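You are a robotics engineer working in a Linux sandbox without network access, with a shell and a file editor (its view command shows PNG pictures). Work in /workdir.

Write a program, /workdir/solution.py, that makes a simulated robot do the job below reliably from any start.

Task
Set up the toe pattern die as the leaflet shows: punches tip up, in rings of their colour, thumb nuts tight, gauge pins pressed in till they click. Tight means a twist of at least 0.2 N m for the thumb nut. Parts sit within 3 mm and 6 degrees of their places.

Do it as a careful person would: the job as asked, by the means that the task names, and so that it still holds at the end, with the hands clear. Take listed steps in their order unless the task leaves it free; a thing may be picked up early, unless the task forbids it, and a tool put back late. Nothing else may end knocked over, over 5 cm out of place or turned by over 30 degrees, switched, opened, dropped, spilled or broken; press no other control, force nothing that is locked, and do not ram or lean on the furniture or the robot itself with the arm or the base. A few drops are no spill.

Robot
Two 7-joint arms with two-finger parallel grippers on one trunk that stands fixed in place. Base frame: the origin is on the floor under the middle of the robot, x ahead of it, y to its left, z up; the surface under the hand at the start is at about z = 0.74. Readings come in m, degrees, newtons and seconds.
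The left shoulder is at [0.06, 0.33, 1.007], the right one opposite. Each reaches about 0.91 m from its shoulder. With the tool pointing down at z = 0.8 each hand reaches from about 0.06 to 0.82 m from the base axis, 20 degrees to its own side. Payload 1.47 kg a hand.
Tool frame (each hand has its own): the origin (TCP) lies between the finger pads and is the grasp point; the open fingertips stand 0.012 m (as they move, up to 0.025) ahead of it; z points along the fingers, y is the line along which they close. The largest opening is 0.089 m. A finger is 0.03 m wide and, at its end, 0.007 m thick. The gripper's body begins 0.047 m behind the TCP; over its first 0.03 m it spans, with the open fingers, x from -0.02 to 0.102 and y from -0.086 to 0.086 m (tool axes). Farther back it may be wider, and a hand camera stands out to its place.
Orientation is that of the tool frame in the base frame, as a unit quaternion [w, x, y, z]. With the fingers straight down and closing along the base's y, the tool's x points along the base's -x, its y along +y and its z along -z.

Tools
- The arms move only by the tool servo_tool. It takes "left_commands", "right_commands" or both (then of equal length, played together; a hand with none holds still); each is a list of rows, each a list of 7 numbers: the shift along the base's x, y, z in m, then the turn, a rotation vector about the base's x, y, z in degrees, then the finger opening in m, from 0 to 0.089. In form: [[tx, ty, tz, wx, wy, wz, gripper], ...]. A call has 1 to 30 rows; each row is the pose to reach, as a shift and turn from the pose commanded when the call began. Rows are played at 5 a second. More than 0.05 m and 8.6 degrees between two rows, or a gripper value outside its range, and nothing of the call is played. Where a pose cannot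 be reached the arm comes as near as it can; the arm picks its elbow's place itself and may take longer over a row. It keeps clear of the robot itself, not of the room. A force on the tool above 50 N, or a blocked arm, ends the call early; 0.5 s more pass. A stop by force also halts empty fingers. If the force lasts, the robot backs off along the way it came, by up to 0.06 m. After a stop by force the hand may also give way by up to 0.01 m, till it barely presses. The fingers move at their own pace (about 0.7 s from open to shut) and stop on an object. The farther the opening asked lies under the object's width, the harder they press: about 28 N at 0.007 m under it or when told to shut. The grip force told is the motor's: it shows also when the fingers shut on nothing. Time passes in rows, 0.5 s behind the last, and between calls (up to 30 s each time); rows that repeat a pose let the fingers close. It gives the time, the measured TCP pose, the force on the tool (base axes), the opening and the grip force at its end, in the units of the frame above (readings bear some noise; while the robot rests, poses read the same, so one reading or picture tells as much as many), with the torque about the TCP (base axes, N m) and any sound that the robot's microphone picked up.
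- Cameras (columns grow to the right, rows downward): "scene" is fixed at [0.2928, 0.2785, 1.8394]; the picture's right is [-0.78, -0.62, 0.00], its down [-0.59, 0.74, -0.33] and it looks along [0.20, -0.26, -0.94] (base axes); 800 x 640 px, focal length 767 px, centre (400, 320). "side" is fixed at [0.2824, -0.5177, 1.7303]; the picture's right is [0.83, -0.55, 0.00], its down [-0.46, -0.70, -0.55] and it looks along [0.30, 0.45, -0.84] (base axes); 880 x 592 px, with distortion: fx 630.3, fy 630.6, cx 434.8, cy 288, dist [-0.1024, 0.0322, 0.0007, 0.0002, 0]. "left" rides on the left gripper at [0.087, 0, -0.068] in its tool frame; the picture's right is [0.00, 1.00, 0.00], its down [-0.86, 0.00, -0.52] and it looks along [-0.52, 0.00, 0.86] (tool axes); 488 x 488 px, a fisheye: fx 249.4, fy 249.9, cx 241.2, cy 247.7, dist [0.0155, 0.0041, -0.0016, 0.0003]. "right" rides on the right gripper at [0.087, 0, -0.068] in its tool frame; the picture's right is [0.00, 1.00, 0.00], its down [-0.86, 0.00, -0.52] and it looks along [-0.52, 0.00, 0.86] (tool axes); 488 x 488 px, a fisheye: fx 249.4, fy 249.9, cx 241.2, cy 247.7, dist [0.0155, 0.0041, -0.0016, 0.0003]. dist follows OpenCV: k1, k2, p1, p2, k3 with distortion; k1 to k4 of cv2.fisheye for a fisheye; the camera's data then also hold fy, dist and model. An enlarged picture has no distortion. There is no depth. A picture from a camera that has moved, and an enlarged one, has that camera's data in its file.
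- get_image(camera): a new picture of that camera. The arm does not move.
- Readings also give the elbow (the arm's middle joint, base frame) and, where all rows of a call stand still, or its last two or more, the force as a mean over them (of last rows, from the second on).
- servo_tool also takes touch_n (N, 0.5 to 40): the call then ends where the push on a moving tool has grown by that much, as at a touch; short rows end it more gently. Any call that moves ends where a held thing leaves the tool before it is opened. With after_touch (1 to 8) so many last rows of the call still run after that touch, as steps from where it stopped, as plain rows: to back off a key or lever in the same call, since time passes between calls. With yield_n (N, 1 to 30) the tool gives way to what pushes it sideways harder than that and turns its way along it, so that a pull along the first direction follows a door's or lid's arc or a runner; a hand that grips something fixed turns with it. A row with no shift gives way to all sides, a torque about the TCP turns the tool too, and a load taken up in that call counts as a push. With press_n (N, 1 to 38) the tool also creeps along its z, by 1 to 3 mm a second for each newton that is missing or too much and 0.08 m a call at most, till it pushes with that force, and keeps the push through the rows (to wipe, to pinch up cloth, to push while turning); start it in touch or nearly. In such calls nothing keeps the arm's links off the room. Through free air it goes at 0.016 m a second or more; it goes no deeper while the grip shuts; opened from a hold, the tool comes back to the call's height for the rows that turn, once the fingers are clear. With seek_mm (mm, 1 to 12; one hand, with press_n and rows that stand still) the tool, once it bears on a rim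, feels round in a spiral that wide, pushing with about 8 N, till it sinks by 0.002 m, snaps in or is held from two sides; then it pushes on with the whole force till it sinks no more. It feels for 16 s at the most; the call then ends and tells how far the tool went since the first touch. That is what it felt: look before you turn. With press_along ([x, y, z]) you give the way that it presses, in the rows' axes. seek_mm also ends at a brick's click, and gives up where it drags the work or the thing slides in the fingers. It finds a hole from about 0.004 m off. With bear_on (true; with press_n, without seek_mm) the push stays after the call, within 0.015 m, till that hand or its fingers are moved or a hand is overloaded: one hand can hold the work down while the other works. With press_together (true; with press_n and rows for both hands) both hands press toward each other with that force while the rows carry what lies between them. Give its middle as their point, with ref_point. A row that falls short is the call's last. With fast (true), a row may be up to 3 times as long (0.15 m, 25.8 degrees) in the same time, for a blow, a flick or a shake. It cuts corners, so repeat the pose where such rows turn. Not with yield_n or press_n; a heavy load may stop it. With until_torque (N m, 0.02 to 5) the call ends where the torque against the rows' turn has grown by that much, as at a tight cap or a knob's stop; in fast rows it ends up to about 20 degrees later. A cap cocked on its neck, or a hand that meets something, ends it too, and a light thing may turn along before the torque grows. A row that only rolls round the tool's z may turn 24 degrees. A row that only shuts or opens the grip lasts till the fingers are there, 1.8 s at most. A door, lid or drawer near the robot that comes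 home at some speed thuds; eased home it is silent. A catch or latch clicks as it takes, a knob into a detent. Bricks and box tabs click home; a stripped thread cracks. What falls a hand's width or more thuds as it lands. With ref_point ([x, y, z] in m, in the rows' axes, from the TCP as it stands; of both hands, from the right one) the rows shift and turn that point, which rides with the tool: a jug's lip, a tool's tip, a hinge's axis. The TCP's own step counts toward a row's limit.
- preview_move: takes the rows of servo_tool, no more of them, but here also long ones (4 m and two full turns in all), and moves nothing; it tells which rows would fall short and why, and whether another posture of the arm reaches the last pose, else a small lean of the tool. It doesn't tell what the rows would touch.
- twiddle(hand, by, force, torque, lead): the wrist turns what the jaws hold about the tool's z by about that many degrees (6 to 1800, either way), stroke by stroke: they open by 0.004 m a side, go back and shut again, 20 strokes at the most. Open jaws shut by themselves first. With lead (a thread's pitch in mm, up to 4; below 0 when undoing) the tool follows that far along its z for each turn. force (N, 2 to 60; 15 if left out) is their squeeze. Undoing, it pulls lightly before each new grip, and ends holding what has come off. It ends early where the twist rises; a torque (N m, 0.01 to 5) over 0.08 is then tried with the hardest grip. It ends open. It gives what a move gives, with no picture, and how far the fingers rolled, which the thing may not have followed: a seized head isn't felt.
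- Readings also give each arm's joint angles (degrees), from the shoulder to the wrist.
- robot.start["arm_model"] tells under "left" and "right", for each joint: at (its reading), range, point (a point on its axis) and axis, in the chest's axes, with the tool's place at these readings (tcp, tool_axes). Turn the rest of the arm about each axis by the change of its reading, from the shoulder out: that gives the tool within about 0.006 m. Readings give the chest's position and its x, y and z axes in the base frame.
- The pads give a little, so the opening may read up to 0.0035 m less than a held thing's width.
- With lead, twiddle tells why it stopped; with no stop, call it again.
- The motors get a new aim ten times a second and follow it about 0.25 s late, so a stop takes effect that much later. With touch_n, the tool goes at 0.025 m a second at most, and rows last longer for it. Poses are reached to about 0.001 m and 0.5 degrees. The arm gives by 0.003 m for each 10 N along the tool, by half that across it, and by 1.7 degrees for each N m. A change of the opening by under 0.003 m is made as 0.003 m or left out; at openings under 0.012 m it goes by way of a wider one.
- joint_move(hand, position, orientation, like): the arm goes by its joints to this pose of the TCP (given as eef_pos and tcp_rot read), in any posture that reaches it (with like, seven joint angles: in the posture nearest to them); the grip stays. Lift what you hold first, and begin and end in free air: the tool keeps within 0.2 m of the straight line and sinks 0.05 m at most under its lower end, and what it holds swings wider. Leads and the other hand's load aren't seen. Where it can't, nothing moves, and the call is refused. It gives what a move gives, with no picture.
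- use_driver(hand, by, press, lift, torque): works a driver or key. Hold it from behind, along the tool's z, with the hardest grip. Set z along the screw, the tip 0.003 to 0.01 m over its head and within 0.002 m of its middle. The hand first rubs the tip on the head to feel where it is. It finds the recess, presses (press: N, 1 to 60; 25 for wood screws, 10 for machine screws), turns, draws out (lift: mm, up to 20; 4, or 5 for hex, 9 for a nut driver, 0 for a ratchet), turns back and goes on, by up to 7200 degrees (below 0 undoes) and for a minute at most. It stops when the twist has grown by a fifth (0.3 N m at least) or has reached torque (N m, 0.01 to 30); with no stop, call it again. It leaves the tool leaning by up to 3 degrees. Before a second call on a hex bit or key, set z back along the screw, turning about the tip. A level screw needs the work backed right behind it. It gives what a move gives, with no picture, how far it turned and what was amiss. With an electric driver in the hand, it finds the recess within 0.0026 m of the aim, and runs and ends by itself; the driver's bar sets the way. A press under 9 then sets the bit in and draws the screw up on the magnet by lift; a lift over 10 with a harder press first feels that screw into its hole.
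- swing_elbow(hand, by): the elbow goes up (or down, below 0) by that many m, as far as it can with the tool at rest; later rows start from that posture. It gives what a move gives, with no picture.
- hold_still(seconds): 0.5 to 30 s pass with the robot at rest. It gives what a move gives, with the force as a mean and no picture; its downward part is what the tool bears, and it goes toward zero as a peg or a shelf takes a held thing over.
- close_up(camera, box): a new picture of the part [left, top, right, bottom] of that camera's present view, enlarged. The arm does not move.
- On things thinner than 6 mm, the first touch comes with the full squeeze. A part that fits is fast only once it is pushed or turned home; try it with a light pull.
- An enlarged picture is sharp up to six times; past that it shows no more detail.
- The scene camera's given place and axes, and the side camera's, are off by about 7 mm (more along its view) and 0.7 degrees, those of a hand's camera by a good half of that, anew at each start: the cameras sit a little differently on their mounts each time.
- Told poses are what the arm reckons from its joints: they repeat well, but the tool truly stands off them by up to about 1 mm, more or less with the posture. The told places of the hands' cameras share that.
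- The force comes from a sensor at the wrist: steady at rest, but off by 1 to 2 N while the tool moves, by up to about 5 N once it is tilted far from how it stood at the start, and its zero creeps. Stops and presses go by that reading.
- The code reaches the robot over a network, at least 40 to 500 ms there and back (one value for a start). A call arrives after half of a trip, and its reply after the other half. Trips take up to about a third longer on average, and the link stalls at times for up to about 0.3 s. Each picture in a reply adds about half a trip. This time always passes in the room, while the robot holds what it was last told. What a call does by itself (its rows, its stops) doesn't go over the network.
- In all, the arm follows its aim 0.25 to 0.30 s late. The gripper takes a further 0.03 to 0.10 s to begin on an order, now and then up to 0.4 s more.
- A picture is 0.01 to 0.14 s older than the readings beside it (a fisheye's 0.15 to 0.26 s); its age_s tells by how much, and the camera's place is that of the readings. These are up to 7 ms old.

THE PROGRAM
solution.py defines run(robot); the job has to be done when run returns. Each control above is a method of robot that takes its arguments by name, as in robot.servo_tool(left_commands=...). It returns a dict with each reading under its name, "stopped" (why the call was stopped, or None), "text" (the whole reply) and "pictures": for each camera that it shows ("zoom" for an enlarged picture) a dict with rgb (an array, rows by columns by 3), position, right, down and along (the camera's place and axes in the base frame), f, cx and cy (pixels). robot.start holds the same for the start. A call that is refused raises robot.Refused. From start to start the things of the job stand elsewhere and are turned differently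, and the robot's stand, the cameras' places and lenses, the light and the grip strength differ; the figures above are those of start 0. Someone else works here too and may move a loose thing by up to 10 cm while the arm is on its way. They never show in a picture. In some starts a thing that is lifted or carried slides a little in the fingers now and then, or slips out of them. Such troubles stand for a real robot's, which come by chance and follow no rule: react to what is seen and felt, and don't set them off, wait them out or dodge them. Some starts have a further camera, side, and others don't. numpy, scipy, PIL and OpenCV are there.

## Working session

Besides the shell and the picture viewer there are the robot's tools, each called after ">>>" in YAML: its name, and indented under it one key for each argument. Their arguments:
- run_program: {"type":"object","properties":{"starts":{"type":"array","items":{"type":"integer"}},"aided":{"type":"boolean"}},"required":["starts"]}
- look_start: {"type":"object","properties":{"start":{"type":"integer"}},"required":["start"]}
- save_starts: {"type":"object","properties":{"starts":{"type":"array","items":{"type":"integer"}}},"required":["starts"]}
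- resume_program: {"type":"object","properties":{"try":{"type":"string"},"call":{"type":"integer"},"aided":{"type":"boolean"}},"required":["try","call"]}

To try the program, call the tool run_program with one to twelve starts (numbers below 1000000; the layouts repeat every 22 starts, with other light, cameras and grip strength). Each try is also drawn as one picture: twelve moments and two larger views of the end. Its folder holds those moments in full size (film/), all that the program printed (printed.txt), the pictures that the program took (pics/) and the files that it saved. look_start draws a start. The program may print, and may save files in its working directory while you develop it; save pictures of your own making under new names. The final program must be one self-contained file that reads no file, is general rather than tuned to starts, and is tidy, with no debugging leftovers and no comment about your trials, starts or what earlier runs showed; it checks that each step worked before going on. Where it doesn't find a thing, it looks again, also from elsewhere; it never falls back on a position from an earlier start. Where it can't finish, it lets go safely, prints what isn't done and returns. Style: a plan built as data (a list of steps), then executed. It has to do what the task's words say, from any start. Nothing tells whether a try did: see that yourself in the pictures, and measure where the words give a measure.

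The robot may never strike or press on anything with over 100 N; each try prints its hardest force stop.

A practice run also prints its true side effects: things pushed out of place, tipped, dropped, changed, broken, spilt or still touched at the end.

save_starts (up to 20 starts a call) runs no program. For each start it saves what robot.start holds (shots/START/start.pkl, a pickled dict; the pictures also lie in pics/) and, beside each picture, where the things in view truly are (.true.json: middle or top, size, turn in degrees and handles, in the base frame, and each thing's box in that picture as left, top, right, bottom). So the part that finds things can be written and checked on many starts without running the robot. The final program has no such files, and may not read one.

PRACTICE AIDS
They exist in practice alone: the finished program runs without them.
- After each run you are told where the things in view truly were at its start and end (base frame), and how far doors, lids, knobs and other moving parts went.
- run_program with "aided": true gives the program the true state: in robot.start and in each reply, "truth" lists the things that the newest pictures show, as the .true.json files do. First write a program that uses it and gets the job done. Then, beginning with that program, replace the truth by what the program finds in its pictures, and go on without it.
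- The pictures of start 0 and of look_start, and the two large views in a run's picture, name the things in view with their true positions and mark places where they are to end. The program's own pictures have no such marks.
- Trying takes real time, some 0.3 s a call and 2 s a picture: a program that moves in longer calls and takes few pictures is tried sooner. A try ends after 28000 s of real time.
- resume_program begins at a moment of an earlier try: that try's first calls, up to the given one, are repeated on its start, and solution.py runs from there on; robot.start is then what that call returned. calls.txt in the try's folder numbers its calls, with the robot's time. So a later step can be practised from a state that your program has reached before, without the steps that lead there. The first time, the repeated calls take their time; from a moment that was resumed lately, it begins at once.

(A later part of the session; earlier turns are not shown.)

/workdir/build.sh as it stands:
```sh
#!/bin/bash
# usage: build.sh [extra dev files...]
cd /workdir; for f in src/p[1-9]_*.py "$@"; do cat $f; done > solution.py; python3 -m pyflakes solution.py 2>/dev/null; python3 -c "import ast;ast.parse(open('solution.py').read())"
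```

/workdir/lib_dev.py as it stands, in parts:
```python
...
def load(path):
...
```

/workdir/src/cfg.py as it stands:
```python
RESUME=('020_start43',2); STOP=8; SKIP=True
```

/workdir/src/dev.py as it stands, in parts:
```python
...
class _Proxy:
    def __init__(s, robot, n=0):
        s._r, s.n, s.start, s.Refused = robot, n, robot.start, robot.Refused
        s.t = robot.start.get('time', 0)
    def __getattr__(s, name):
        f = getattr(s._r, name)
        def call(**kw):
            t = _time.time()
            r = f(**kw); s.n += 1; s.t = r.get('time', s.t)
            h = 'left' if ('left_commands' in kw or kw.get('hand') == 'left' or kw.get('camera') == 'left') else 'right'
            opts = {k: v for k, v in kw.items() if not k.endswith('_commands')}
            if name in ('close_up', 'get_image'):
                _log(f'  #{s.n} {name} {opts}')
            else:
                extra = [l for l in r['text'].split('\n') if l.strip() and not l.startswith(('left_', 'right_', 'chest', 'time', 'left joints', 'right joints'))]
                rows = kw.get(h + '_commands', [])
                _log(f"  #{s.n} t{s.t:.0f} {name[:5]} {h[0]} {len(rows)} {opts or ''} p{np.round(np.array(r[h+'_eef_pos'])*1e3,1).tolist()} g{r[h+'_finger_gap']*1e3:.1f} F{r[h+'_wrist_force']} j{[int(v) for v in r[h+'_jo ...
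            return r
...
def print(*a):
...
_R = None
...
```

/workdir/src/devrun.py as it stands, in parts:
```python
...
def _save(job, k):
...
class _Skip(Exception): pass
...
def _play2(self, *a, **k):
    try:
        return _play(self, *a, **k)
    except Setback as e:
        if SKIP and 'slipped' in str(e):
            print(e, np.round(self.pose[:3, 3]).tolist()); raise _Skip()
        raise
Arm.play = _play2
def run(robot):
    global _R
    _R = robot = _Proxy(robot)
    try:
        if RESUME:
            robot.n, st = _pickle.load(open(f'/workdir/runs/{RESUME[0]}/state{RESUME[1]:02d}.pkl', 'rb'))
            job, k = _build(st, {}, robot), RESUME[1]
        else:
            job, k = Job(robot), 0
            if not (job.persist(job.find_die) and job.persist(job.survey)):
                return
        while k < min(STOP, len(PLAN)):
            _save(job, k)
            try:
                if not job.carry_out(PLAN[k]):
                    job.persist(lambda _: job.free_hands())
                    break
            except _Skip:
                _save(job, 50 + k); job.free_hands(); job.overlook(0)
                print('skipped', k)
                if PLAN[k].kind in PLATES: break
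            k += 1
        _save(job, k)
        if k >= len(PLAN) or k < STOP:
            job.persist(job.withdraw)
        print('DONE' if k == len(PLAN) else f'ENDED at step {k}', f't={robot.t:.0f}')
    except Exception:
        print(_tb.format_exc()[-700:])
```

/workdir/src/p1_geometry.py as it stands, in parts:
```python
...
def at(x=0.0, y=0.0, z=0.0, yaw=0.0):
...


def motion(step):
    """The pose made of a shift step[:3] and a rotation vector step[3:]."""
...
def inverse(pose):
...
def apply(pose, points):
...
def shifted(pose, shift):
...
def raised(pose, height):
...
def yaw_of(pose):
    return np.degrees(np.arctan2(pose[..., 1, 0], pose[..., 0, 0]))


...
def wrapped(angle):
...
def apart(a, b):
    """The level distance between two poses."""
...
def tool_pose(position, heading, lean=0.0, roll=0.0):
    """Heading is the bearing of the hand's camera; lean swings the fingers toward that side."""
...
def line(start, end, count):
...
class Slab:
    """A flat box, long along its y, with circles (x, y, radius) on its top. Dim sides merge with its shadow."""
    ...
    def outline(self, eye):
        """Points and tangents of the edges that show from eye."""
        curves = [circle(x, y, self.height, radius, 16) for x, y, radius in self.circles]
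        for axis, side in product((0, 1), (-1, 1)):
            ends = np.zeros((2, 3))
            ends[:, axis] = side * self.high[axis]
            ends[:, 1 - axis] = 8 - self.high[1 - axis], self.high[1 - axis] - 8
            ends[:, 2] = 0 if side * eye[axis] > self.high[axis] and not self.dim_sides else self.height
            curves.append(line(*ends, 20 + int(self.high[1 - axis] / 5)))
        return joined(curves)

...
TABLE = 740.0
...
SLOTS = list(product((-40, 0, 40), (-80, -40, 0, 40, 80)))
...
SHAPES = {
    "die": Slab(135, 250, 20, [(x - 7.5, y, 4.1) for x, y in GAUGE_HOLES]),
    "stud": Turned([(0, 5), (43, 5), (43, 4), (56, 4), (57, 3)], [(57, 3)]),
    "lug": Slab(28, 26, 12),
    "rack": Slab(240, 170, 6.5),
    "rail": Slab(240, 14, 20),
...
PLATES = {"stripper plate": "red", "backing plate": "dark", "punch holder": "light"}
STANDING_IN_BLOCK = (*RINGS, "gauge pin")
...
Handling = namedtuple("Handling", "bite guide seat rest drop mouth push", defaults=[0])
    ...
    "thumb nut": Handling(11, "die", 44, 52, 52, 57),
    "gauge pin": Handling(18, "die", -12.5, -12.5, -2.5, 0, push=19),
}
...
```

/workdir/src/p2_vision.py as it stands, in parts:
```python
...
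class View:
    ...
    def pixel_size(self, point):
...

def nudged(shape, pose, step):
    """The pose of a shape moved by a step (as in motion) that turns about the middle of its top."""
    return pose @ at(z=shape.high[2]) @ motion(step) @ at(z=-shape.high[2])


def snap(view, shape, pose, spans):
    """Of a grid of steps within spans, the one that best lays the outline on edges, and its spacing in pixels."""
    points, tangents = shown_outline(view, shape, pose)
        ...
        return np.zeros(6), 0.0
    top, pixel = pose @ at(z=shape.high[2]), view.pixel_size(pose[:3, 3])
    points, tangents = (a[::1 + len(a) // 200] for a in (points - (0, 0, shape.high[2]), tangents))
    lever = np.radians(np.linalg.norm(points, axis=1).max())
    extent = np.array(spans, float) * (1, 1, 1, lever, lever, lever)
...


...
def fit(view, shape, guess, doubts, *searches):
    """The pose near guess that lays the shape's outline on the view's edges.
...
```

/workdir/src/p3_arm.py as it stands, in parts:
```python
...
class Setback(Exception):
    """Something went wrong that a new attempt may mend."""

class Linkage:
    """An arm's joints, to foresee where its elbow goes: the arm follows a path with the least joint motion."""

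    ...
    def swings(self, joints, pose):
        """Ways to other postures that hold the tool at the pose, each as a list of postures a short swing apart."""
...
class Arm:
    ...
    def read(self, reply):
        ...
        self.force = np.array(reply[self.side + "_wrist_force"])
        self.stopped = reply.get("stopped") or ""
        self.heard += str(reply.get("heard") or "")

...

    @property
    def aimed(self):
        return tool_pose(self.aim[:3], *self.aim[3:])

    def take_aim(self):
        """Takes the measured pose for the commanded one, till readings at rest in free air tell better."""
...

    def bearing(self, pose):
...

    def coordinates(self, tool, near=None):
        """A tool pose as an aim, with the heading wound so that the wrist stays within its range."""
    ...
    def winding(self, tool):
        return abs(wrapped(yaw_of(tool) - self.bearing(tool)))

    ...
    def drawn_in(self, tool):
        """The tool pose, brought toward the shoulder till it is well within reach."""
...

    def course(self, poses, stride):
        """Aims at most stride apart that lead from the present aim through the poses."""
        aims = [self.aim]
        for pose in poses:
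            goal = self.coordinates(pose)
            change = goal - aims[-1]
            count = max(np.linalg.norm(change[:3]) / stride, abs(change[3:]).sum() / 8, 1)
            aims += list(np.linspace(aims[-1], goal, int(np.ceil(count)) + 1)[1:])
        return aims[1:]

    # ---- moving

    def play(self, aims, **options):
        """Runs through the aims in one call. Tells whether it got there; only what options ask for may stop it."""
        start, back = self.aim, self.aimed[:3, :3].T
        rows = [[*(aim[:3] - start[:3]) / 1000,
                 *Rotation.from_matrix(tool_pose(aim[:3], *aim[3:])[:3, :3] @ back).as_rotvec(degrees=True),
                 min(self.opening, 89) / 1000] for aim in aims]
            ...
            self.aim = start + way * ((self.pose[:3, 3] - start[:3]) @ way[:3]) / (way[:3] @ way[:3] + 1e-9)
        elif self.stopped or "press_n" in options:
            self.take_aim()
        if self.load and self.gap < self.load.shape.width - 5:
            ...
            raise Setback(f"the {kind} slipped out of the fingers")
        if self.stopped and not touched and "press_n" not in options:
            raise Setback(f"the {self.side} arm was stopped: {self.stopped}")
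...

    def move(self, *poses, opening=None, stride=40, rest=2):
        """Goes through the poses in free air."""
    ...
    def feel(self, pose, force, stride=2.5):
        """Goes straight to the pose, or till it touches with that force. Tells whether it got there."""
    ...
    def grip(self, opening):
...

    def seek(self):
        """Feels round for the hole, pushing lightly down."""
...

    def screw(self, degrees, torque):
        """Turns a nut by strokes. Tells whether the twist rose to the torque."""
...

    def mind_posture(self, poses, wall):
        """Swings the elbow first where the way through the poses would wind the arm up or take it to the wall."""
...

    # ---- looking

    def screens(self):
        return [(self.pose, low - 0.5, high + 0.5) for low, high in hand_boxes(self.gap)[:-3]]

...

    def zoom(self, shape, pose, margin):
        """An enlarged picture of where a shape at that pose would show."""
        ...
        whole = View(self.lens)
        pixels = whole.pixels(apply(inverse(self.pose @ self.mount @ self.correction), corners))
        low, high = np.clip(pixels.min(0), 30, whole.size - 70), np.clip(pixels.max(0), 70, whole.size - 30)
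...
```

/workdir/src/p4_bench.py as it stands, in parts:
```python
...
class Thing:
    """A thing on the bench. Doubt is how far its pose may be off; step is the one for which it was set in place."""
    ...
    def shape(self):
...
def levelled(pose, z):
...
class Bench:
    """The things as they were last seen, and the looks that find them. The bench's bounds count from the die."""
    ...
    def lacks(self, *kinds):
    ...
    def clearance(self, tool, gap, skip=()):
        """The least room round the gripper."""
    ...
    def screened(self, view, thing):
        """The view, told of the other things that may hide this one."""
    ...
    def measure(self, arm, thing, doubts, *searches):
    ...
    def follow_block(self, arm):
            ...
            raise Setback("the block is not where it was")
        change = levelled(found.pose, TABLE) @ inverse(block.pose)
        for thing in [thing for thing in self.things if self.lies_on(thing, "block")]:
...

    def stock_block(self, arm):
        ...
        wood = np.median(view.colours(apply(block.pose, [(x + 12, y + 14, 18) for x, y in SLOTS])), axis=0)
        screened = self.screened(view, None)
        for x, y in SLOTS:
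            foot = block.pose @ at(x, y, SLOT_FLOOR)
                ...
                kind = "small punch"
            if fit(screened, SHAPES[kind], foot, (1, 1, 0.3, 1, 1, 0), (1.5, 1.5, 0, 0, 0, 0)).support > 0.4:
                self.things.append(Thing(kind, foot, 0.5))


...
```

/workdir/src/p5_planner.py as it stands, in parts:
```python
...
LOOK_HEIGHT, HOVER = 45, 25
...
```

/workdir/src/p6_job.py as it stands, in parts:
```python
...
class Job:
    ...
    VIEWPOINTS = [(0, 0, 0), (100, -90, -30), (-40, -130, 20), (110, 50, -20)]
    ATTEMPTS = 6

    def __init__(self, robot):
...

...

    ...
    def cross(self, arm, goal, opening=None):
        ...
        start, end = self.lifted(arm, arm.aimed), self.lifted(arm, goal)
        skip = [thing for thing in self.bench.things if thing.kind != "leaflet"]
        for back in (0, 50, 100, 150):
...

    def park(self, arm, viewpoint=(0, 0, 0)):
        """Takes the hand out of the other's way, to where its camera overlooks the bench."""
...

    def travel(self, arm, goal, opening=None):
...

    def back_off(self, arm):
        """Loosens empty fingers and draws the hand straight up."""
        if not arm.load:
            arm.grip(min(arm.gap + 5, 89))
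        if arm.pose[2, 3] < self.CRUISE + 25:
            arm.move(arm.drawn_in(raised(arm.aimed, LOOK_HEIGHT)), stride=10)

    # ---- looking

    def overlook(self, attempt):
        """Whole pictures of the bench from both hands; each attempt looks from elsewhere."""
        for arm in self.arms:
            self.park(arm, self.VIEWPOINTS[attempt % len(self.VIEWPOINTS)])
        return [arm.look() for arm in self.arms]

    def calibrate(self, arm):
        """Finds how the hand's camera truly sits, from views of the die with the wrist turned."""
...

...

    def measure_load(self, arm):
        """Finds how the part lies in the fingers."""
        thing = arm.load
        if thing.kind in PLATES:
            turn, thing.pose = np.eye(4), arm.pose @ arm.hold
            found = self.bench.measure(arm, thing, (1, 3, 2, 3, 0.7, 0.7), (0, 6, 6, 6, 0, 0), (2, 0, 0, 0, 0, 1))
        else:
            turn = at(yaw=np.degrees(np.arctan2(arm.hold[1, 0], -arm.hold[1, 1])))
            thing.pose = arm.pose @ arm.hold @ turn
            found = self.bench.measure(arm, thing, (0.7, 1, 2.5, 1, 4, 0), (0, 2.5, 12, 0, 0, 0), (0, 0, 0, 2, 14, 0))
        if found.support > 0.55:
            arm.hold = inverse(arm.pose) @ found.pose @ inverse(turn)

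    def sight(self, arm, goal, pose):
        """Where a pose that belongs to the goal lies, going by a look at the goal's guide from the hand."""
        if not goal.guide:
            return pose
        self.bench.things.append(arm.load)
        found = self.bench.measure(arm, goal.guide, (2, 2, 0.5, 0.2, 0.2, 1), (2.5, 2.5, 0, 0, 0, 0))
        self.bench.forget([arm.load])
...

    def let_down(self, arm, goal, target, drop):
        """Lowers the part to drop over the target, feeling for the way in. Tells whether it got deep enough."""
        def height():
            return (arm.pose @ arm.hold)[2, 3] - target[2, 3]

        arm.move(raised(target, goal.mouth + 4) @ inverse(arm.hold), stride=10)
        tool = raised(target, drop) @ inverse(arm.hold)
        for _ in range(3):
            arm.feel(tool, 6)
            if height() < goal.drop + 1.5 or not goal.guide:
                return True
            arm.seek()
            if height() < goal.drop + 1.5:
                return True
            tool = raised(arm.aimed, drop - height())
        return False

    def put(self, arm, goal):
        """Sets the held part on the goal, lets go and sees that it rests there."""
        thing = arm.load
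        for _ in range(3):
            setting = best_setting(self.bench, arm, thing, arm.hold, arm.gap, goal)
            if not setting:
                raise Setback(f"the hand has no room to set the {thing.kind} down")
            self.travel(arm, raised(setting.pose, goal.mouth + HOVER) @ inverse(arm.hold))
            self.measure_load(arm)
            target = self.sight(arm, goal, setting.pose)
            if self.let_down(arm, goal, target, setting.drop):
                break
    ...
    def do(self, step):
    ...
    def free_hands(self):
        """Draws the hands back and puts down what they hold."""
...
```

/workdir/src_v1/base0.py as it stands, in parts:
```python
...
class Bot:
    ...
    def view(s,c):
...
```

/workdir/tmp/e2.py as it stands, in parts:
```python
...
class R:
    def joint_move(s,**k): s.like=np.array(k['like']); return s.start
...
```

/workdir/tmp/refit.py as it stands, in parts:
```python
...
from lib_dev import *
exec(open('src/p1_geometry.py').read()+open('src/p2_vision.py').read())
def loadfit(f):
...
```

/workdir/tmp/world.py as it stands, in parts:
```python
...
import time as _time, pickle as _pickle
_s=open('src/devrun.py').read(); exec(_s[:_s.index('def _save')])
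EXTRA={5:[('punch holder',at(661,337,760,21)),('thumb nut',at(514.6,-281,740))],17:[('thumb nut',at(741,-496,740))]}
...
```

```bash
cd /workdir && cp -r src src_v2 && python3 - <<'EOF'
import re
def sub(path, old, new, count=1):
    s=open(path).read(); assert s.count(old)>=1, (path, old); open(path,'w').write(s.replace(old,new) if count==0 else s.replace(old,new,count))
g='src/p1_geometry.py'
sub(g,'''    return np.degrees(np.arctan2(pose[..., 1, 0], pose[..., 0, 0]))
''','''    """How far a thing is turned on the bench. Things that lie tilted are kept with their y axis level."""
    return np.degrees(np.arctan2(-pose[..., 0, 1], pose[..., 1, 1]))


def heading_of(tool):
    return wrapped(yaw_of(tool) + 180)
''')
sub(g,'''            ends[:, 2] = 0 if side * eye[axis] > self.high[axis] and not self.dim_sides else self.height
            curves.append(line(*ends, 20 + int(self.high[1 - axis] / 5)))
''','''            count, tall = 20 + int(self.high[1 - axis] / 5), self.height > 10
            side_shows = side * eye[axis] > self.high[axis] and not self.dim_sides
            if side_shows:
                curves.append(line(*ends, count // 4 if tall else count))
            if tall or not side_shows:
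                curves.append(line(*(ends + (0, 0, self.height)), count))
''')
sub(g,'''Handling(18, "die", -12.5, -12.5, -2.5, 0, push=19)''','''Handling(18, "die", -12.5, -12.5, -5, 0, push=19)''')
v='src/p2_vision.py'
sub(v,'''def nudged(shape, pose, step):
    """The pose of a shape moved by a step (as in motion) that turns about the middle of its top."""
    return pose @ at(z=shape.high[2]) @ motion(step) @ at(z=-shape.high[2])
''','''def pivot(shape, pose):
    """A level frame in the middle of a shape's top."""
    return at(*apply(pose, (0, 0, shape.high[2])), yaw_of(pose))


def nudged(shape, pose, step):
    """The pose of a shape moved by a step (as in motion) in the frame of its pivot."""
    return pivot(shape, pose) @ motion(step) @ inverse(pivot(shape, pose)) @ pose
''')
sub(v,'''    top, pixel = pose @ at(z=shape.high[2]), view.pixel_size(pose[:3, 3])
    points, tangents = (a[::1 + len(a) // 200] for a in (points - (0, 0, shape.high[2]), tangents))
''','''    top, pixel = pivot(shape, pose), view.pixel_size(pose[:3, 3])
    points, tangents = (a[::1 + len(a) // 200] for a in (apply(inverse(top) @ pose, points), tangents))
''')
a='src/p3_arm.py'
sub(a,'''        self.stopped = reply.get("stopped") or ""
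''','''        self.stopped = reply.get("stopped") or ("out of reach" if "out of reach" in reply.get("text", "") else "")
''')
sub(a,"wrapped(yaw_of(tool) - self.bearing(tool))","wrapped(heading_of(tool) - self.bearing(tool))")
sub(a,'''    def course(self, poses, stride):
        """Aims at most stride apart that lead from the present aim through the poses."""
        aims = [self.aim]
        for pose in poses:
            goal = self.coordinates(pose)
            change = goal - aims[-1]
            count = max(np.linalg.norm(change[:3]) / stride, abs(change[3:]).sum() / 8, 1)
            aims += list(np.linspace(aims[-1], goal, int(np.ceil(count)) + 1)[1:])
        return aims[1:]
''','''    def course(self, poses, stride):
        """Aims at most stride apart that lead from the present aim through the poses."""
        aims = [self.aim]
        for pose in poses:
            goal = self.coordinates(pose)
            change = goal - aims[-1]
            count = max(np.linalg.norm(change[:3]) / stride, abs(change[3:]).sum() / 8, 1)
            aims += list(np.linspace(aims[-1], goal, int(np.ceil(count - 1e-6)) + 1)[1:])
        return aims[1:]

    def route(self, poses, stride):
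        """The poses of a course, kept within reach."""
        return [self.drawn_in(pose_of(aim)) for aim in self.course(poses, stride)]
''')
sub(a,'''class Linkage:''','''def pose_of(aim):
    return tool_pose(aim[:3], *aim[3:])


class Linkage:''')
s=open(a).read()
s=s.replace("return tool_pose(self.aim[:3], *self.aim[3:])","return pose_of(self.aim)")
s=s.replace("*Rotation.from_matrix(tool_pose(aim[:3], *aim[3:])[:3, :3] @ back)","*Rotation.from_matrix(pose_of(aim)[:3, :3] @ back)")
i=s.index("    def mind_posture"); j=s.index("    # ---- looking")
s=s[:i]+'''    def take_posture(self, pose, joints):
        x, y, z, w = Rotation.from_matrix(pose[:3, :3]).as_quat().tolist()
        self.read(self.robot.joint_move(hand=self.side, position=(pose[:3, 3] / 1000).tolist(),
                                        orientation=[w, x, y, z], like=joints.tolist()))
        self.aim = self.coordinates(pose, self.aim[3])

    def mind_posture(self, route, wall):
        """Swings the elbow first where the route would wind the arm up or take it to the wall."""
        excess, here = self.linkage.excess(self.joints, route, wall), self.aimed
        if excess < 0:
            return
        rated = [(self.linkage.excess(way[-1], route, wall) + len(way), way) for way in self.linkage.swings(self.joints, here)]
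        for joints in min([(excess - 3, [])] + rated, key=lambda pair: pair[0])[1]:
            self.take_posture(here, joints)

    def unlock_elbow(self):
        """Bends an elbow that has come straight, which moves of the tool alone cannot do."""
        if self.joints[3] < 20:
            self.take_posture(self.drawn_in(raised(self.pose, 40)), self.joints + (0, -20, 0, 45, 0, -20, 0))

'''+s[j:]
s=s.replace('''    def screens(self):''','''    @property
    def eye(self):
        return self.pose @ self.mount @ self.correction

    def screens(self):''')
s=s.replace("inverse(self.pose @ self.mount @ self.correction), corners","inverse(self.eye), corners")
open(a,'w').write(s)

b='src/p4_bench.py'
sub(b,"change = levelled(found.pose, TABLE) @ inverse(block.pose)","change = levelled(found.pose, found.pose[2, 3]) @ inverse(block.pose)")
s=open(b).read()
s=s.replace('''        screened = self.screened(view, None)
        for x, y in SLOTS:''','''        screened, sightings = self.screened(view, None), []
        for x, y in SLOTS:''')
s=s.replace('''            if fit(screened, SHAPES[kind], foot, (1, 1, 0.3, 1, 1, 0), (1.5, 1.5, 0, 0, 0, 0)).support > 0.4:
                self.things.append(Thing(kind, foot, 0.5))
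''','''            found = fit(screened, SHAPES[kind], foot, (1, 1, 0.3, 1, 1, 0), (1.5, 1.5, 0, 0, 0, 0))
            sightings.append((found.support, Thing(kind, foot, 0.5)))
        for support, thing in sorted(sightings, key=lambda pair: -pair[0]):
            if support > 0.55 or support > 0.4 and self.lacks(thing.kind):
                self.things.append(thing)
''')
open(b,'w').write(s)

p='src/p6_job.py'
s=open(p).read()
i=s.index("        skip = [thing for thing in self.bench.things if thing.kind"); j=s.index("    def park")
s=s[:i]+'''        stride, skip = 30 if arm.load else 45, [thing for thing in self.bench.things if thing.kind != "leaflet"]
        if not np.allclose(start, arm.aimed, atol=1):
            arm.move(start, stride=stride, rest=0)
        for back in (0, 50, 100, 150):
            middle = [shifted(start, (-back, 0, 0)), shifted(end, (-back, 0, 0))] if back else []
            route = arm.route([*middle, end], stride - 3)
            if min(self.bench.clearance(pose, gap, skip) for pose in route) > 0:
                break
        arm.mind_posture(route, self.bench.middle()[1] + Bench.LEFT_WALL - 30)
        arm.move(*route, goal, opening=opening, stride=stride)

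'''+s[j:]
i=s.index("    def back_off"); j=s.index("    # ---- looking")
s=s[:i]+'''    def back_off(self, arm):
        """Takes the push off the hand, loosens empty fingers and draws the hand straight up."""
        if arm.force[2] > 10:
            arm.move(raised(arm.pose, 3), rest=0)
        if not arm.load:
            arm.grip(min(arm.gap + 5, 89))
        arm.unlock_elbow()
        if arm.pose[2, 3] < self.CRUISE + 25:
            arm.move(arm.drawn_in(raised(arm.aimed, LOOK_HEIGHT)), stride=10)

'''+s[j:]
i=s.index("    def measure_load"); j=s.index("    def sight")
s=s[:i]+'''    def measure_load(self, arm):
        """Finds how the part lies in the fingers."""
        thing = arm.load
        if thing.kind in PLATES:
            turn, thing.pose = np.eye(4), arm.pose @ arm.hold
            found = self.bench.measure(arm, thing, (1, 3, 2, 3, 0.7, 0.7), (0, 6, 6, 6, 0, 0), (2, 0, 0, 0, 0, 1))
        else:
            turn = at(yaw=np.degrees(np.arctan2(arm.hold[1, 0], -arm.hold[1, 1])))
            thing.pose = arm.pose @ arm.hold @ turn
            found = self.bench.measure(arm, thing, (0.7, 1, 2.5, 1, 4, 0), (0, 2.5, 12, 0, 0, 0), (0, 0, 0, 2, 14, 0))
        if found.support > 0.55:
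            # One view tells depth poorly, so a part that has not clearly slid keeps its height.
            pose, ray = found.pose, found.pose[:3, 3] - arm.eye[:3, 3]
            slide = pose[2, 3] - thing.pose[2, 3]
            if thing.kind in STANDING_IN_BLOCK and abs(slide) < 2:
                pose = shifted(pose, -ray * slide / ray[2])
            arm.hold = inverse(arm.pose) @ pose @ inverse(turn)

'''+s[j:]
i=s.index("    def let_down"); j=s.index("    def put")
s=s[:i]+'''    def let_down(self, arm, goal, target, drop):
        """Lowers the part to drop over the target, feeling for the way in. Tells whether it got deep enough.

        Parts that go over a stud are rubbed on it. Punches and pins would turn in the fingers, so they only tap.
        """
        def height():
            return (arm.pose @ arm.hold)[2, 3] - target[2, 3]

        def tool(height, offset=(0, 0)):
            return shifted(target, apply(at(yaw=heading_of(arm.pose)), (*offset, height))) @ inverse(arm.hold)

        taps = arm.load.kind in STANDING_IN_BLOCK
        if not arm.feel(tool(goal.mouth + 4), 6, stride=5):
            raise Setback(f"something is in the way of the {arm.load.kind}")
        for offset in self.TAPS if taps else self.TAPS[:1]:
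            arm.move(tool(goal.mouth + 3, offset), stride=10)
            arm.feel(tool(drop, offset), 5 if taps else 6)
            if height() < goal.drop + 1.5 or not goal.guide:
                return True
        for _ in range(0 if taps else 3):
            arm.seek()
            if height() > goal.drop + 1.5:
                arm.feel(raised(arm.aimed, drop - height()), 6)
            if height() < goal.drop + 1.5:
                return True
        return False

'''+s[j:]
s=s.replace('''    ATTEMPTS = 6
''','''    TAPS = [(0, 0), (-1, 0), (1, 0), (0, 1), (0, -1), (-2, 0), (2, 0)]
    ATTEMPTS = 6
''')
s=s.replace('''        for arm in self.arms:
            self.back_off(arm)
            if arm.load:''','''        for arm in sorted(self.arms, key=lambda arm: arm.pose[2, 3]):
            self.back_off(arm)
            if arm.load:''')
open(p,'w').write(s)
EOF
grep -n "yaw_of" src/*.py | cut -c1-170; cat tmp/ins2.py | head -5; python3 tmp/ins2.py runs/020_start30 runs/020_start43 runs/018_start0 runs/018_start11 runs/018_start16 | cut -c1-200
```

```text
src/dev.py:41:    _log(f'    {tag} sup {out.support:.2f}/{out.shown} at {np.round(out.pose[:3,3],2).tolist()} yaw {yaw_of(out.pose):.2f} d {_p6(inverse(guess) @ out.pose)
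src/dev.py:77:            _log(f'      {t.kind} {np.round(t.pose[:3,3],1).tolist()} yaw {yaw_of(t.pose):.1f} {"placed" if t.step else ""}')
src/p1_geometry.py:50:def yaw_of(pose):
src/p1_geometry.py:56:    return wrapped(yaw_of(tool) + 180)
src/p2_vision.py:121:    return at(*apply(pose, (0, 0, shape.high[2])), yaw_of(pose))
src/p4_bench.py:24:    return at(*pose[:2, 3], z, yaw_of(pose))
import re,sys,glob,ast,numpy as np
rows=[]
for d in sys.argv[1:]:
    L=open(d+'/log.txt').read().split('\n')
    kind=None
start30 50 l backi   lean   0.1 drop  6.0            dz1 -54.6 dz -54.6 d [-0.6 -0.4] ['0.90', '0.98'] [-1.01, -0.13, 0.13, -0.0, 0.03, 0.13] conf 0.88
start30 66 l punch   lean  -0.1 drop  0.0            dz1 -56.4 dz -56.4 d [0.4 0.2] ['0.88', '0.94'] [-0.8, -0.17, 0.15, -0.04, -0.13, 0.12] conf 0.98
start30 276 r sprin   lean   4.4 drop  0.0            dz1 -39.3 dz -39.3 d [ 0.2 -0.4] ['0.84', '0.95'] [-0.89, -0.63, 0.03, 0.15, 0.29, -0.0] conf 0.94
start30 292 r sprin   lean   2.2 drop  0.0            dz1 -39.2 dz -39.2 d [ 0.4 -0.1] ['0.88', '0.96'] [-0.63, -0.59, -0.16, -0.2, 0.19, 0.0] conf 0.96
start30 309 l strip   lean  -0.2 drop  0.0            dz1 -22.7 dz -22.7 d [ 0.2 -0. ] ['0.79', '1.00'] [-1.07, -0.45, 0.04, -0.05, 0.03, 0.02] conf 0.77
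start30 326 r thumb   lean   0.6 drop  0.0            dz1  -9.0 dz  -9.0 d [0. 0.] ['0.85', '0.96'] [-0.59, -0.34, -0.81, 0.11, 0.64, -0.0] conf 0.92
start30 354 r thumb   lean   0.7 drop  0.0            dz1  -9.2 dz  -9.2 d [0.1 0.2] ['0.91', '0.96'] [-0.81, -0.26, -0.62, 0.09, 0.61, -0.0] conf 0.83
start30 379 r gauge   lean  -0.4 drop  0.0 touch      dz1 -10.2 dz -10.2 d [0.1 0.4] ['0.82', '0.85'] [-0.06, -0.42, -0.48, -0.3, -0.32, -0.0] conf 0.91
start30 406 r gauge   lean  -0.3 drop  0.0 touch seek dz1  -6.1 dz -18.2 d [0.7 0.5] ['0.83', '0.56'] [-0.15, -0.53, 0.15, -0.33, -0.21, -0.0] conf 0.88
start43 51 l backi   lean   0.4 drop  6.0            dz1 -54.7 dz -54.7 d [0.1 0.1] ['0.84', '0.98'] [-1.46, 0.33, -0.06, -0.01, 0.1, 0.04] conf 0.84
start43 66 l punch S lean  -0.0 drop  0.0            dz1  -3.1 dz  -3.1 d [-0.1 -0.6] ['0.48'] [-1.7, 3.7, -3.59, 0.84, -0.4, -0.49] conf 0.88
start43 82 l punch   lean   0.2 drop  0.0            dz1 -56.3 dz -56.3 d [-0.4 -0.2] ['0.82', '0.97'] [-1.2, 0.44, -0.1, 0.18, 0.02, 0.06] conf 0.87
start43 295 r sprin   lean   0.0 drop  0.0            dz1 -38.7 dz -38.7 d [0.4 0.3] ['0.95', '0.89'] [0.63, 0.6, 2.35, -0.12, 0.49, 0.0] conf 0.93
start43 311 r sprin   lean  28.9 drop  0.0            dz1 -39.2 dz -39.2 d [-0.3 -0.5] ['0.98', '0.98'] [-0.23, 0.3, 1.95, 0.28, -1.7, 0.0] conf 0.90
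start43 328 l strip   lean   0.1 drop  0.0            dz1 -22.2 dz -22.2 d [0.1 0.2] ['0.79', '0.76'] [-1.51, -0.04, 0.24, -0.1, -0.35, -0.14] conf 0.88
start43 367 r thumb   lean   0.3 drop  0.0            dz1  -8.9 dz  -8.9 d [-0.2  0.1] ['0.83', '0.94'] [-0.41, 1.0, -0.12, -0.27, 0.62, 0.0] conf 0.91
start43 393 r thumb   lean   0.2 drop  0.0            dz1  -8.5 dz  -8.5 d [ 0.3 -0.3] ['0.83', '0.96'] [-0.3, 1.03, -0.25, 0.3, 0.3, -0.0] conf 0.90
start43 418 r gauge   lean   3.8 drop  0.0 touch seek dz1  -4.5 dz -15.8 d [-0.6  1.5] ['0.79', '0.92'] [0.16, 0.7, -0.55, -0.8, -0.07, -0.0] conf 0.89
start43 441 r gauge   lean  -0.0 drop  0.0 touch seek dz1  -4.1 dz  -5.7 d [1.4 2.5] ['0.78', '0.58'] [0.59, 0.53, 0.41, -0.94, -0.24, -0.0] conf 0.91
_start0 45 l backi   lean   0.3 drop  6.0            dz1 -55.0 dz -55.0 d [-0.3  0.1] ['0.92', '1.00'] [-1.06, -0.66, -3.99, 0.25, -0.24, 0.34] conf 0.89
_start0 61 l punch   lean   0.1 drop  0.0            dz1 -56.2 dz -56.2 d [-0.1 -0.1] ['0.86', '1.00'] [-1.33, -0.04, 0.04, 0.2, -0.09, 0.09] conf 0.96
start11 48 l backi   lean  10.8 drop  9.0            dz1 -52.6 dz -52.6 d [-0.5  0. ] ['0.90', '1.00'] [0.31, 2.01, -0.48, 0.24, -0.01, -0.05] conf 0.89
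start11 66 l punch   lean  10.7 drop  3.0            dz1 -54.3 dz -54.3 d [ 0.4 -0.2] ['0.89', '1.00'] [0.26, 2.35, -0.83, 0.11, 0.06, -0.01] conf 0.98
start16 48 l backi   lean  18.6 drop  9.0            dz1 -52.1 dz -52.1 d [ 0.  -0.2] ['0.81', '0.98'] [0.41, -0.2, -0.94, -0.4, 0.55, -0.01] conf 0.85
start16 64 l punch   lean  23.2 drop  3.0            dz1 -54.8 dz -54.8 d [ 0.4 -0.2] ['0.87', '0.95'] [0.31, -0.27, -0.36, -0.08, 0.0, -0.01] conf 0.98
```

```bash
cd /workdir && python3 - <<'EOF'
p='src/p6_job.py'
s=open(p).read()
i=s.index("    def let_down"); j=s.index("    def put")
s=s[:i]+'''    def let_down(self, arm, goal, target, drop):
        """Lowers the part to drop over the target, tapping round for the way in. Tells whether it got deep enough."""
        def tool(height, offset):
            return shifted(target, apply(at(yaw=heading_of(arm.pose)), (*offset, height))) @ inverse(arm.hold)

        if not arm.feel(tool(goal.mouth + 4, (0, 0)), 6, stride=5):
            raise Setback(f"something is in the way of the {arm.load.kind}")
        for offset in self.TAPS:
            arm.move(tool(goal.mouth + 3, offset), stride=10)
            arm.feel(tool(drop, offset), 5)
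            if (arm.pose @ arm.hold)[2, 3] - target[2, 3] < goal.drop + 1.5 or not goal.guide:
                return True
        return False

'''+s[j:]
s=s.replace('''    def calibrate(self, arm):''','''    def look_round(self, place):
        """Two enlarged pictures of the bench round a place (x, y), from opposite sides."""
        spot, views = at(*place, TABLE), []
        arm = min(self.arms, key=lambda arm: apart(spot, at(*arm.shoulder)))
        for turn in sorted((-90, 90), key=lambda turn: abs(arm.bearing(spot) + turn - arm.aim[3])):
            tool = arm.drawn_in(tool_pose((*place, TABLE + 160), arm.bearing(spot) + turn))
            while self.bench.clearance(tool, 89) < 10:
                tool = shifted(tool, 0.05 * (arm.shoulder - tool[:3, 3]))
            self.travel(arm, tool, 89)
            views.append(arm.zoom(Slab(150, 150, 40), spot, 0))
        return views

    def calibrate(self, arm):''')
open(p,'w').write(s)
a='src/p3_arm.py'
s=open(a).read()
i=s.index("    def seek(self)"); j=s.index("    def screw(")
s=s[:i]+s[j:]
s=s.replace('''        elif self.stopped or "press_n" in options:
''','''        elif self.stopped:
''').replace('''        if self.stopped and not touched and "press_n" not in options:''','''        if self.stopped and not touched:''')
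open(a,'w').write(s)
d='src/devrun.py'
s=open(d).read()
s=s.replace('''            print(e, np.round(self.pose[:3, 3]).tolist()); raise _Skip()''','''            print(e, np.round(self.pose[:3, 3]).tolist()); raise _Skip(str(e)[4:str(e).index(' slipped')], self.pose.copy())''')
s=s.replace('''            except _Skip:
                _save(job, 50 + k); job.free_hands(); job.overlook(0)
''','''            except _Skip as e:
                _save(job, 50 + k); job.free_hands(); _capture(job, f'slip{k:02d}', e.args[0], e.args[1][:2, 3])
''')
s=s.replace('''def run(robot):''','''def _capture(job, tag, kind, place):
    _R.truth = []
    views = job.look_round(place)
    out = []
    for k, v in enumerate(views):
        pic = dict(v.picture); pic['rgb'] = cv2.imencode('.png', np.ascontiguousarray(pic['rgb']))[1]
        cv2.imwrite(f'{tag}_{k}.jpg', np.ascontiguousarray(v.picture['rgb'][..., ::-1]))
        out.append(dict(pic=pic, corr=inverse(v.told) @ v.pose, screens=v.screens))
    _pickle.dump(dict(views=out, kind=kind, place=place, things=[(t.kind, t.pose, t.doubt, bool(t.step)) for t in job.bench.things], truth=_R.truth), open(tag + '.pkl', 'wb'))
def run(robot):''')
open(d,'w').write(s)
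d='src/dev.py'
s=open(d).read()
s=s.replace("s.t = r.get('time', s.t)\n","s.t = r.get('time', s.t); s.truth = r.get('truth') or s.truth\n").replace("        s.t = robot.start.get('time', 0)\n","        s.t = robot.start.get('time', 0); s.truth = robot.start.get('truth')\n")
open(d,'w').write(s)
EOF
echo "RESUME=None; STOP=30; SKIP=True" > src/cfg.py; ./build.sh src/dev.py src/devrun.py src/cfg.py
```

```text
(no output)
```

>>> run_program:
  starts: [44,45]
  aided: true

```text
start 44: the program ran to its end; ended at 1548 s after 486 calls; force stops 0; side effects: none; picture: runs/023_start44/film.png
truly, at the start (base frame, m): backing plate middle [0.619, 0.324, 0.762], turned -63.0 degrees; punch holder middle [0.699, 0.365, 0.769], turned -63.0 degrees; stripper plate middle [0.539, 0.283, 0.763], turned -63.0 degrees; large punch middle [0.57, -0.307, 0.765], turned -90.0 degrees; medium punch middle [0.53, -0.227, 0.765], turned -90.0 degrees; medium punch middle [0.57, -0.347, 0.765], turned -90.0 degrees; medium punch middle [0.61, -0.267, 0.765], turned -90.0 degrees; medium punch middle [0.53, -0.387, 0.765], turned -90.0 degrees; small punch middle [0.53, -0.267, 0.765], turned -90.0 degrees; small punch middle [0.53, -0.307, 0.765], turned -90.0 degrees; small punch middle [0.53, -0.347, 0.765], turned -90.0 degrees; small punch middle [0.57, -0.227, 0.765], turned -90.0 degrees; small punch middle [0.57, -0.267, 0.765], turned -90.0 degrees; small punch middle [0.57, -0.387, 0.765], turned -90.0 degrees; urethane spring middle [0.72, 0.017, 0.748], turned 61.0 degrees; urethane spring middle [0.685, -0.157, 0.748], turned 120.0 degrees
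truly, at the end (base frame, m): backing plate middle [0.617, -0.01, 0.762], turned -90.0 degrees; punch holder middle [0.616, -0.01, 0.773], turned -90.0 degrees; stripper plate middle [0.616, -0.01, 0.801], turned -90.0 degrees; large punch middle [0.617, -0.01, 0.784], turned -60.0 degrees; medium punch middle [0.617, 0.028, 0.784], turned -60.0 degrees; medium punch middle [0.617, -0.048, 0.784], turned -60.0 degrees; medium punch middle [0.597, -0.01, 0.784], turned -76.0 degrees; small punch middle [0.631, 0.01, 0.784], turned -60.0 degrees; small punch middle [0.617, -0.067, 0.784], turned 0.0 degrees; small punch middle [0.616, 0.047, 0.784], turned 0.0 degrees; small punch middle [0.631, -0.029, 0.784], turned -30.0 degrees; small punch middle [0.602, -0.03, 0.784], turned -60.0 degrees; small punch middle [0.603, 0.01, 0.784], turned -15.0 degrees; urethane spring middle [0.617, -0.092, 0.79], turned 154.0 degrees; urethane spring middle [0.617, 0.071, 0.79], turned 90.0 degrees; thumb nut middle [0.617, 0.072, 0.812], turned -129.0 degrees
#305 Setback: the spring is not where it was
#381 Setback: the thumb nut does not come tight
#486 DONE t=1548

start 45: the program ran to its end; ended at 1125 s after 481 calls; force stops 0; side effects: none; picture: runs/023_start45/film.png
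truly, at the start (base frame, m): backing plate middle [0.688, 0.283, 0.762], turned -100.0 degrees; punch holder middle [0.776, 0.267, 0.769], turned -100.0 degrees; stripper plate middle [0.599, 0.299, 0.763], turned -100.0 degrees; large punch middle [0.622, -0.311, 0.765], turned -90.0 degrees; medium punch middle [0.581, -0.231, 0.765], turned -90.0 degrees; medium punch middle [0.622, -0.351, 0.765], turned -90.0 degrees; medium punch middle [0.661, -0.27, 0.765], turned -90.0 degrees; medium punch middle [0.582, -0.391, 0.765], turned -90.0 degrees; small punch middle [0.581, -0.271, 0.765], turned -90.0 degrees; small punch middle [0.582, -0.311, 0.765], turned -90.0 degrees; small punch middle [0.582, -0.351, 0.765], turned -90.0 degrees; small punch middle [0.621, -0.231, 0.765], turned -90.0 degrees; small punch middle [0.621, -0.271, 0.765], turned -90.0 degrees; small punch middle [0.622, -0.391, 0.765], turned -90.0 degrees; urethane spring middle [0.427, -0.242, 0.748], turned -50.0 degrees; urethane spring middle [0.709, -0.44, 0.748], turned -103.0 degrees
truly, at the end (base frame, m): backing plate middle [0.667, -0.061, 0.762], turned 90.0 degrees; punch holder middle [0.666, -0.06, 0.773], turned 90.0 degrees; stripper plate middle [0.667, -0.061, 0.801], turned 90.0 degrees; large punch middle [0.666, -0.06, 0.784], turned -60.0 degrees; medium punch middle [0.686, -0.059, 0.784], turned -90.0 degrees; medium punch middle [0.667, -0.021, 0.784], turned -60.0 degrees; medium punch middle [0.666, -0.098, 0.784], turned -75.0 degrees; medium punch middle [0.647, -0.06, 0.784], turned -60.0 degrees; small punch middle [0.68, -0.04, 0.784], turned -60.0 degrees; small punch middle [0.666, -0.003, 0.784], turned 0.0 degrees; small punch middle [0.667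, -0.116, 0.784], turned 0.0 degrees; small punch middle [0.681, -0.079, 0.784], turned -29.0 degrees; small punch middle [0.652, -0.08, 0.784], turned -60.0 degrees; small punch middle [0.653, -0.04, 0.784], turned -2.0 degrees; urethane spring middle [0.667, 0.021, 0.79], turned -6.0 degrees; urethane spring middle [0.667, -0.142, 0.79], turned -29.0 degrees
#362 Setback: the thumb nut is not where it was
#481 DONE t=1125
```

```bash
cd /workdir; cat > tmp/taps.py <<'EOF'
import re,sys,glob
for d in sys.argv[1:]:
    L=open(d+'/log.txt').read().split('\n'); out=[]
    for i,l in enumerate(L):
        if '-- choose' in l: kind=''.join(w[0] for w in l.split()[2:4] if w!='at'); stop='STOPOVER' in l
        if '-- let_down' in l:
            n=0
            for x in L[i+1:i+40]:
                if 'close_up' in x or '>>' in x or '--' in x: break
                if "touch_n': 5" in x: n+=1
            out.append(f"{kind}{'>' if stop else ''}{n if n!=1 else ''}")
    print(d[5:],' '.join(out))
EOF
python3 tmp/taps.py runs/023*; grep -B14 -A6 "does not come tight" runs/023_start44/log.txt | cut -c1-300; grep -B10 -A1 "is not where it was" runs/023_start4[45]/log.txt | cut -c25-220
```

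```text
023_start44 bp ph lp mp2 mp2 mp mp sp sp sp2 sp sp sp2 s s sp tn tn gp gp
023_start45 bp ph> ph lp mp mp2 mp mp2 sp sp sp sp sp sp2 s s sp tn tn gp gp
      aim err [0.2, 0.1, -0.1, -0.0, -0.1, -0.2]
  #372 t670 servo l 10  p[616.7, 72.4, 887.1] g44.0 F[0.0, 0.4, 0.2] j[17, 32, 10, 86, -6, 62, 4] ey0.26 
      aim err [0.0, 0.1, 0.1, 0.3, -0.1, -0.0]
  #373 close_up {'camera': 'left', 'box': [158, 178, 311, 332]}
    f0373_206_thumb_nut sup 0.84/118 at [616.98, 72.07, 810.82] yaw 0.11 d [0.28, -0.27, -1.18, -0.02, 0.15, 0.0]
  #374 t672 servo l 3  p[617.2, 71.7, 856.5] g44.0 F[0.0, 0.2, 0.1] j[17, 34, 9, 88, -6, 58, 3] ey0.26 
      aim err [0.1, -0.3, -0.2, -0.1, -0.1, 0.1]
  #375 t675 servo l 8 {'touch_n': 5} p[617.3, 72.1, 840.6] g44.0 F[0.0, -0.2, 0.1] j[17, 35, 9, 89, -6, 56, 4] ey0.26 
  #376 t737 twidd l 0 {'hand': 'left', 'by': 1800, 'torque': 0.35, 'lead': 1.25} p[617.1, 71.9, 838.4] g41.2 F[0.3, 0.4, 0.5] j[-5, 42, 40, 88, -30, 59, -163] ey0.32 ['fingers rolled: 1080.0', 'strokes: 7']
  #377 t798 twidd l 0 {'hand': 'left', 'by': 1800, 'torque': 0.35, 'lead': 1.25} p[616.7, 72.6, 835.9] g41.2 F[-0.1, 0.1, 0.7] j[-5, 42, 40, 89, -30, 59, -164] ey0.32 ['fingers rolled: 900.0', 'strokes: 6']
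  #378 t834 twidd l 0 {'hand': 'left', 'by': 1800, 'torque': 0.35, 'lead': 1.25} p[617.3, 72.4, 835.5] g40.4 F[-0.3, 0.5, 0.6] j[2, 38, 28, 89, -20, 57, -103] ey0.29 ['fingers rolled: 268.0', 'strokes: 4', 'stopped: it turns too hard, or the strokes slip, at about 0.31 N m']
  #379 t911 twidd l 0 {'hand': 'left', 'by': 1800, 'torque': 0.35, 'lead': 1.25} p[617.1, 72.5, 836.4] g41.2 F[-0.3, 0.2, 0.2] j[10, 36, 18, 90, -11, 55, -51] ey0.28 ['fingers rolled: 904.0', 'strokes: 7']
  #380 t980 twidd l 0 {'hand': 'left', 'by': 1800, 'torque': 0.35, 'lead': 1.25} p[618.0, 72.9, 837.1] g41.2 F[-0.1, 0.7, 0.4] j[-5, 43, 39, 87, -29, 61, -161] ey0.32 ['fingers rolled: 840.0', 'strokes: 8']
  #381 t1053 twidd l 0 {'hand': 'left', 'by': 1800, 'torque': 0.35, 'lead': 1.25} p[617.9, 72.7, 837.2] g41.2 F[0.0, 0.3, 0.7] j[5, 38, 24, 88, -16, 57, -82] ey0.29 ['fingers rolled: 633.0', 'strokes: 8']
>> Setback: the thumb nut does not come tight
  #382 t1054 servo l 3  p[617.9, 72.7, 837.3] g46.4 F[0.1, 0.3, 0.8] j[5, 38, 24, 88, -16, 57, -82] ey0.29 
  #383 t1056 servo l 7  p[617.1, 72.9, 881.8] g46.4 F[-0.1, 0.2, 0.6] j[5, 35, 25, 85, -14, 63, -83] ey0.29 
      aim err [0.0, 0.0, 0.0, 0.0, 0.0, 0.0]
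  #384 t1058 servo r 3  p[460.1, -329.1, 1039.9] g88.8 F[-0.3, 0.5, 0.5] j[-11, -37, 11, 149, 11, 38, -8] ey-0.29 
  #385 t1063 servo l 22  p[490.4, 260.4, 1040.2] g88.8 F[-0.2, 0.2, 0.0] j[-17, -32, 26, 143, 16, 36, -2] ey0.27 
      aim err [0.2, 0.0, 0.1, -0.1, 0.1, -0.0]
-  #301 t539 servo l 8  p[722.3, 16.5, 841.1] g36.8 F[-0.5, 0.1, 0.5] j[25, 54, 1, 58, -6, 56, 24] ey0.21 
-      aim err [-0.5, 0.2, 0.6, -0.1, 0.1, 0.1]
-  #302 close_up {'camera': 'left', 'box': [192, 213, 283, 312]}
-    f0302_157_spring sup 0.19/118 at [711.04, 25.28, 740.03] yaw -0.00 d [-9.09, 8.82, 0.03, -0.01, 0.01, 0.0]
-  #303 t541 servo l 1  p[722.2, 16.6, 873.2] g36.8 F[0.0, 0.2, 0.1] j[25, 52, 1, 56, -6, 60, 23] ey0.21 
-      aim err [-0.6, 0.3, -1.1, -0.1, -0.0, 0.1]
-  #304 t546 servo l 14  p[720.4, 14.1, 840.7] g36.8 F[-0.7, 0.2, 0.4] j[14, 63, 21, 44, -9, 68, -58] ey0.24 
-      aim err [0.0, 0.3, 0.3, 0.2, 0.1, -0.1]
-  #305 close_up {'camera': 'left', 'box': [196, 214, 288, 313]}
-    f0305_158_spring sup 0.24/118 at [710.2, 12.84, 739.97] yaw -0.00 d [-9.94, -3.62, -0.03, 0.0, 0.0, 0.0]
:>> Setback: the spring is not where it was
-  #306 t548 servo l 3  p[720.4, 14.1, 840.6] g41.6 F[-0.2, 0.2, 0.4] j[14, 63, 21, 44, -9, 68, -58] ey0.24 

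-  #358 t600 servo r 8  p[757.6, -263.6, 841.8] g44.8 F[0.0, 0.0, 0.6] j[0, 56, 9, 53, -6, 70, -62] ey-0.32 
-      aim err [-0.2, -0.1, -0.2, 0.1, 0.1, 0.1]
-  #359 close_up {'camera': 'right', 'box': [175, 174, 298, 301]}
-    f0359_168_thumb_nut sup 0.00/118 at [757.55, -263.05, 740.0] yaw 0.00 d [-0.52, 0.25, 0.0, -0.0, 0.0, -0.0]
-  #360 t602 servo r 1  p[757.3, -263.4, 872.4] g44.8 F[0.1, 0.1, 0.9] j[0, 55, 9, 50, -6, 74, -62] ey-0.32 
-      aim err [-0.5, 0.1, 0.4, 0.0, 0.1, 0.1]
-  #361 t605 servo r 14  p[757.4, -263.4, 842.2] g44.8 F[0.1, 0.0, 0.8] j[7, 54, -4, 56, 3, 67, 14] ey-0.30 
-      aim err [-0.3, -0.2, 0.1, -0.2, -0.0, 0.1]
-  #362 close_up {'camera': 'right', 'box': [179, 178, 291, 296]}
-    f0362_169_thumb_nut sup 0.02/118 at [767.85, -260.17, 739.99] yaw 0.00 d [9.78, 3.13, -0.01, 0.0, 0.0, -0.0]
:>> Setback: the thumb nut is not where it was
-  #363 t607 servo r 3  p[757.4, -263.4, 842.1] g50.0 F[0.3, 0.0, 0.8] j[7, 54, -4, 56, 3, 67, 14] ey-0.30 
```

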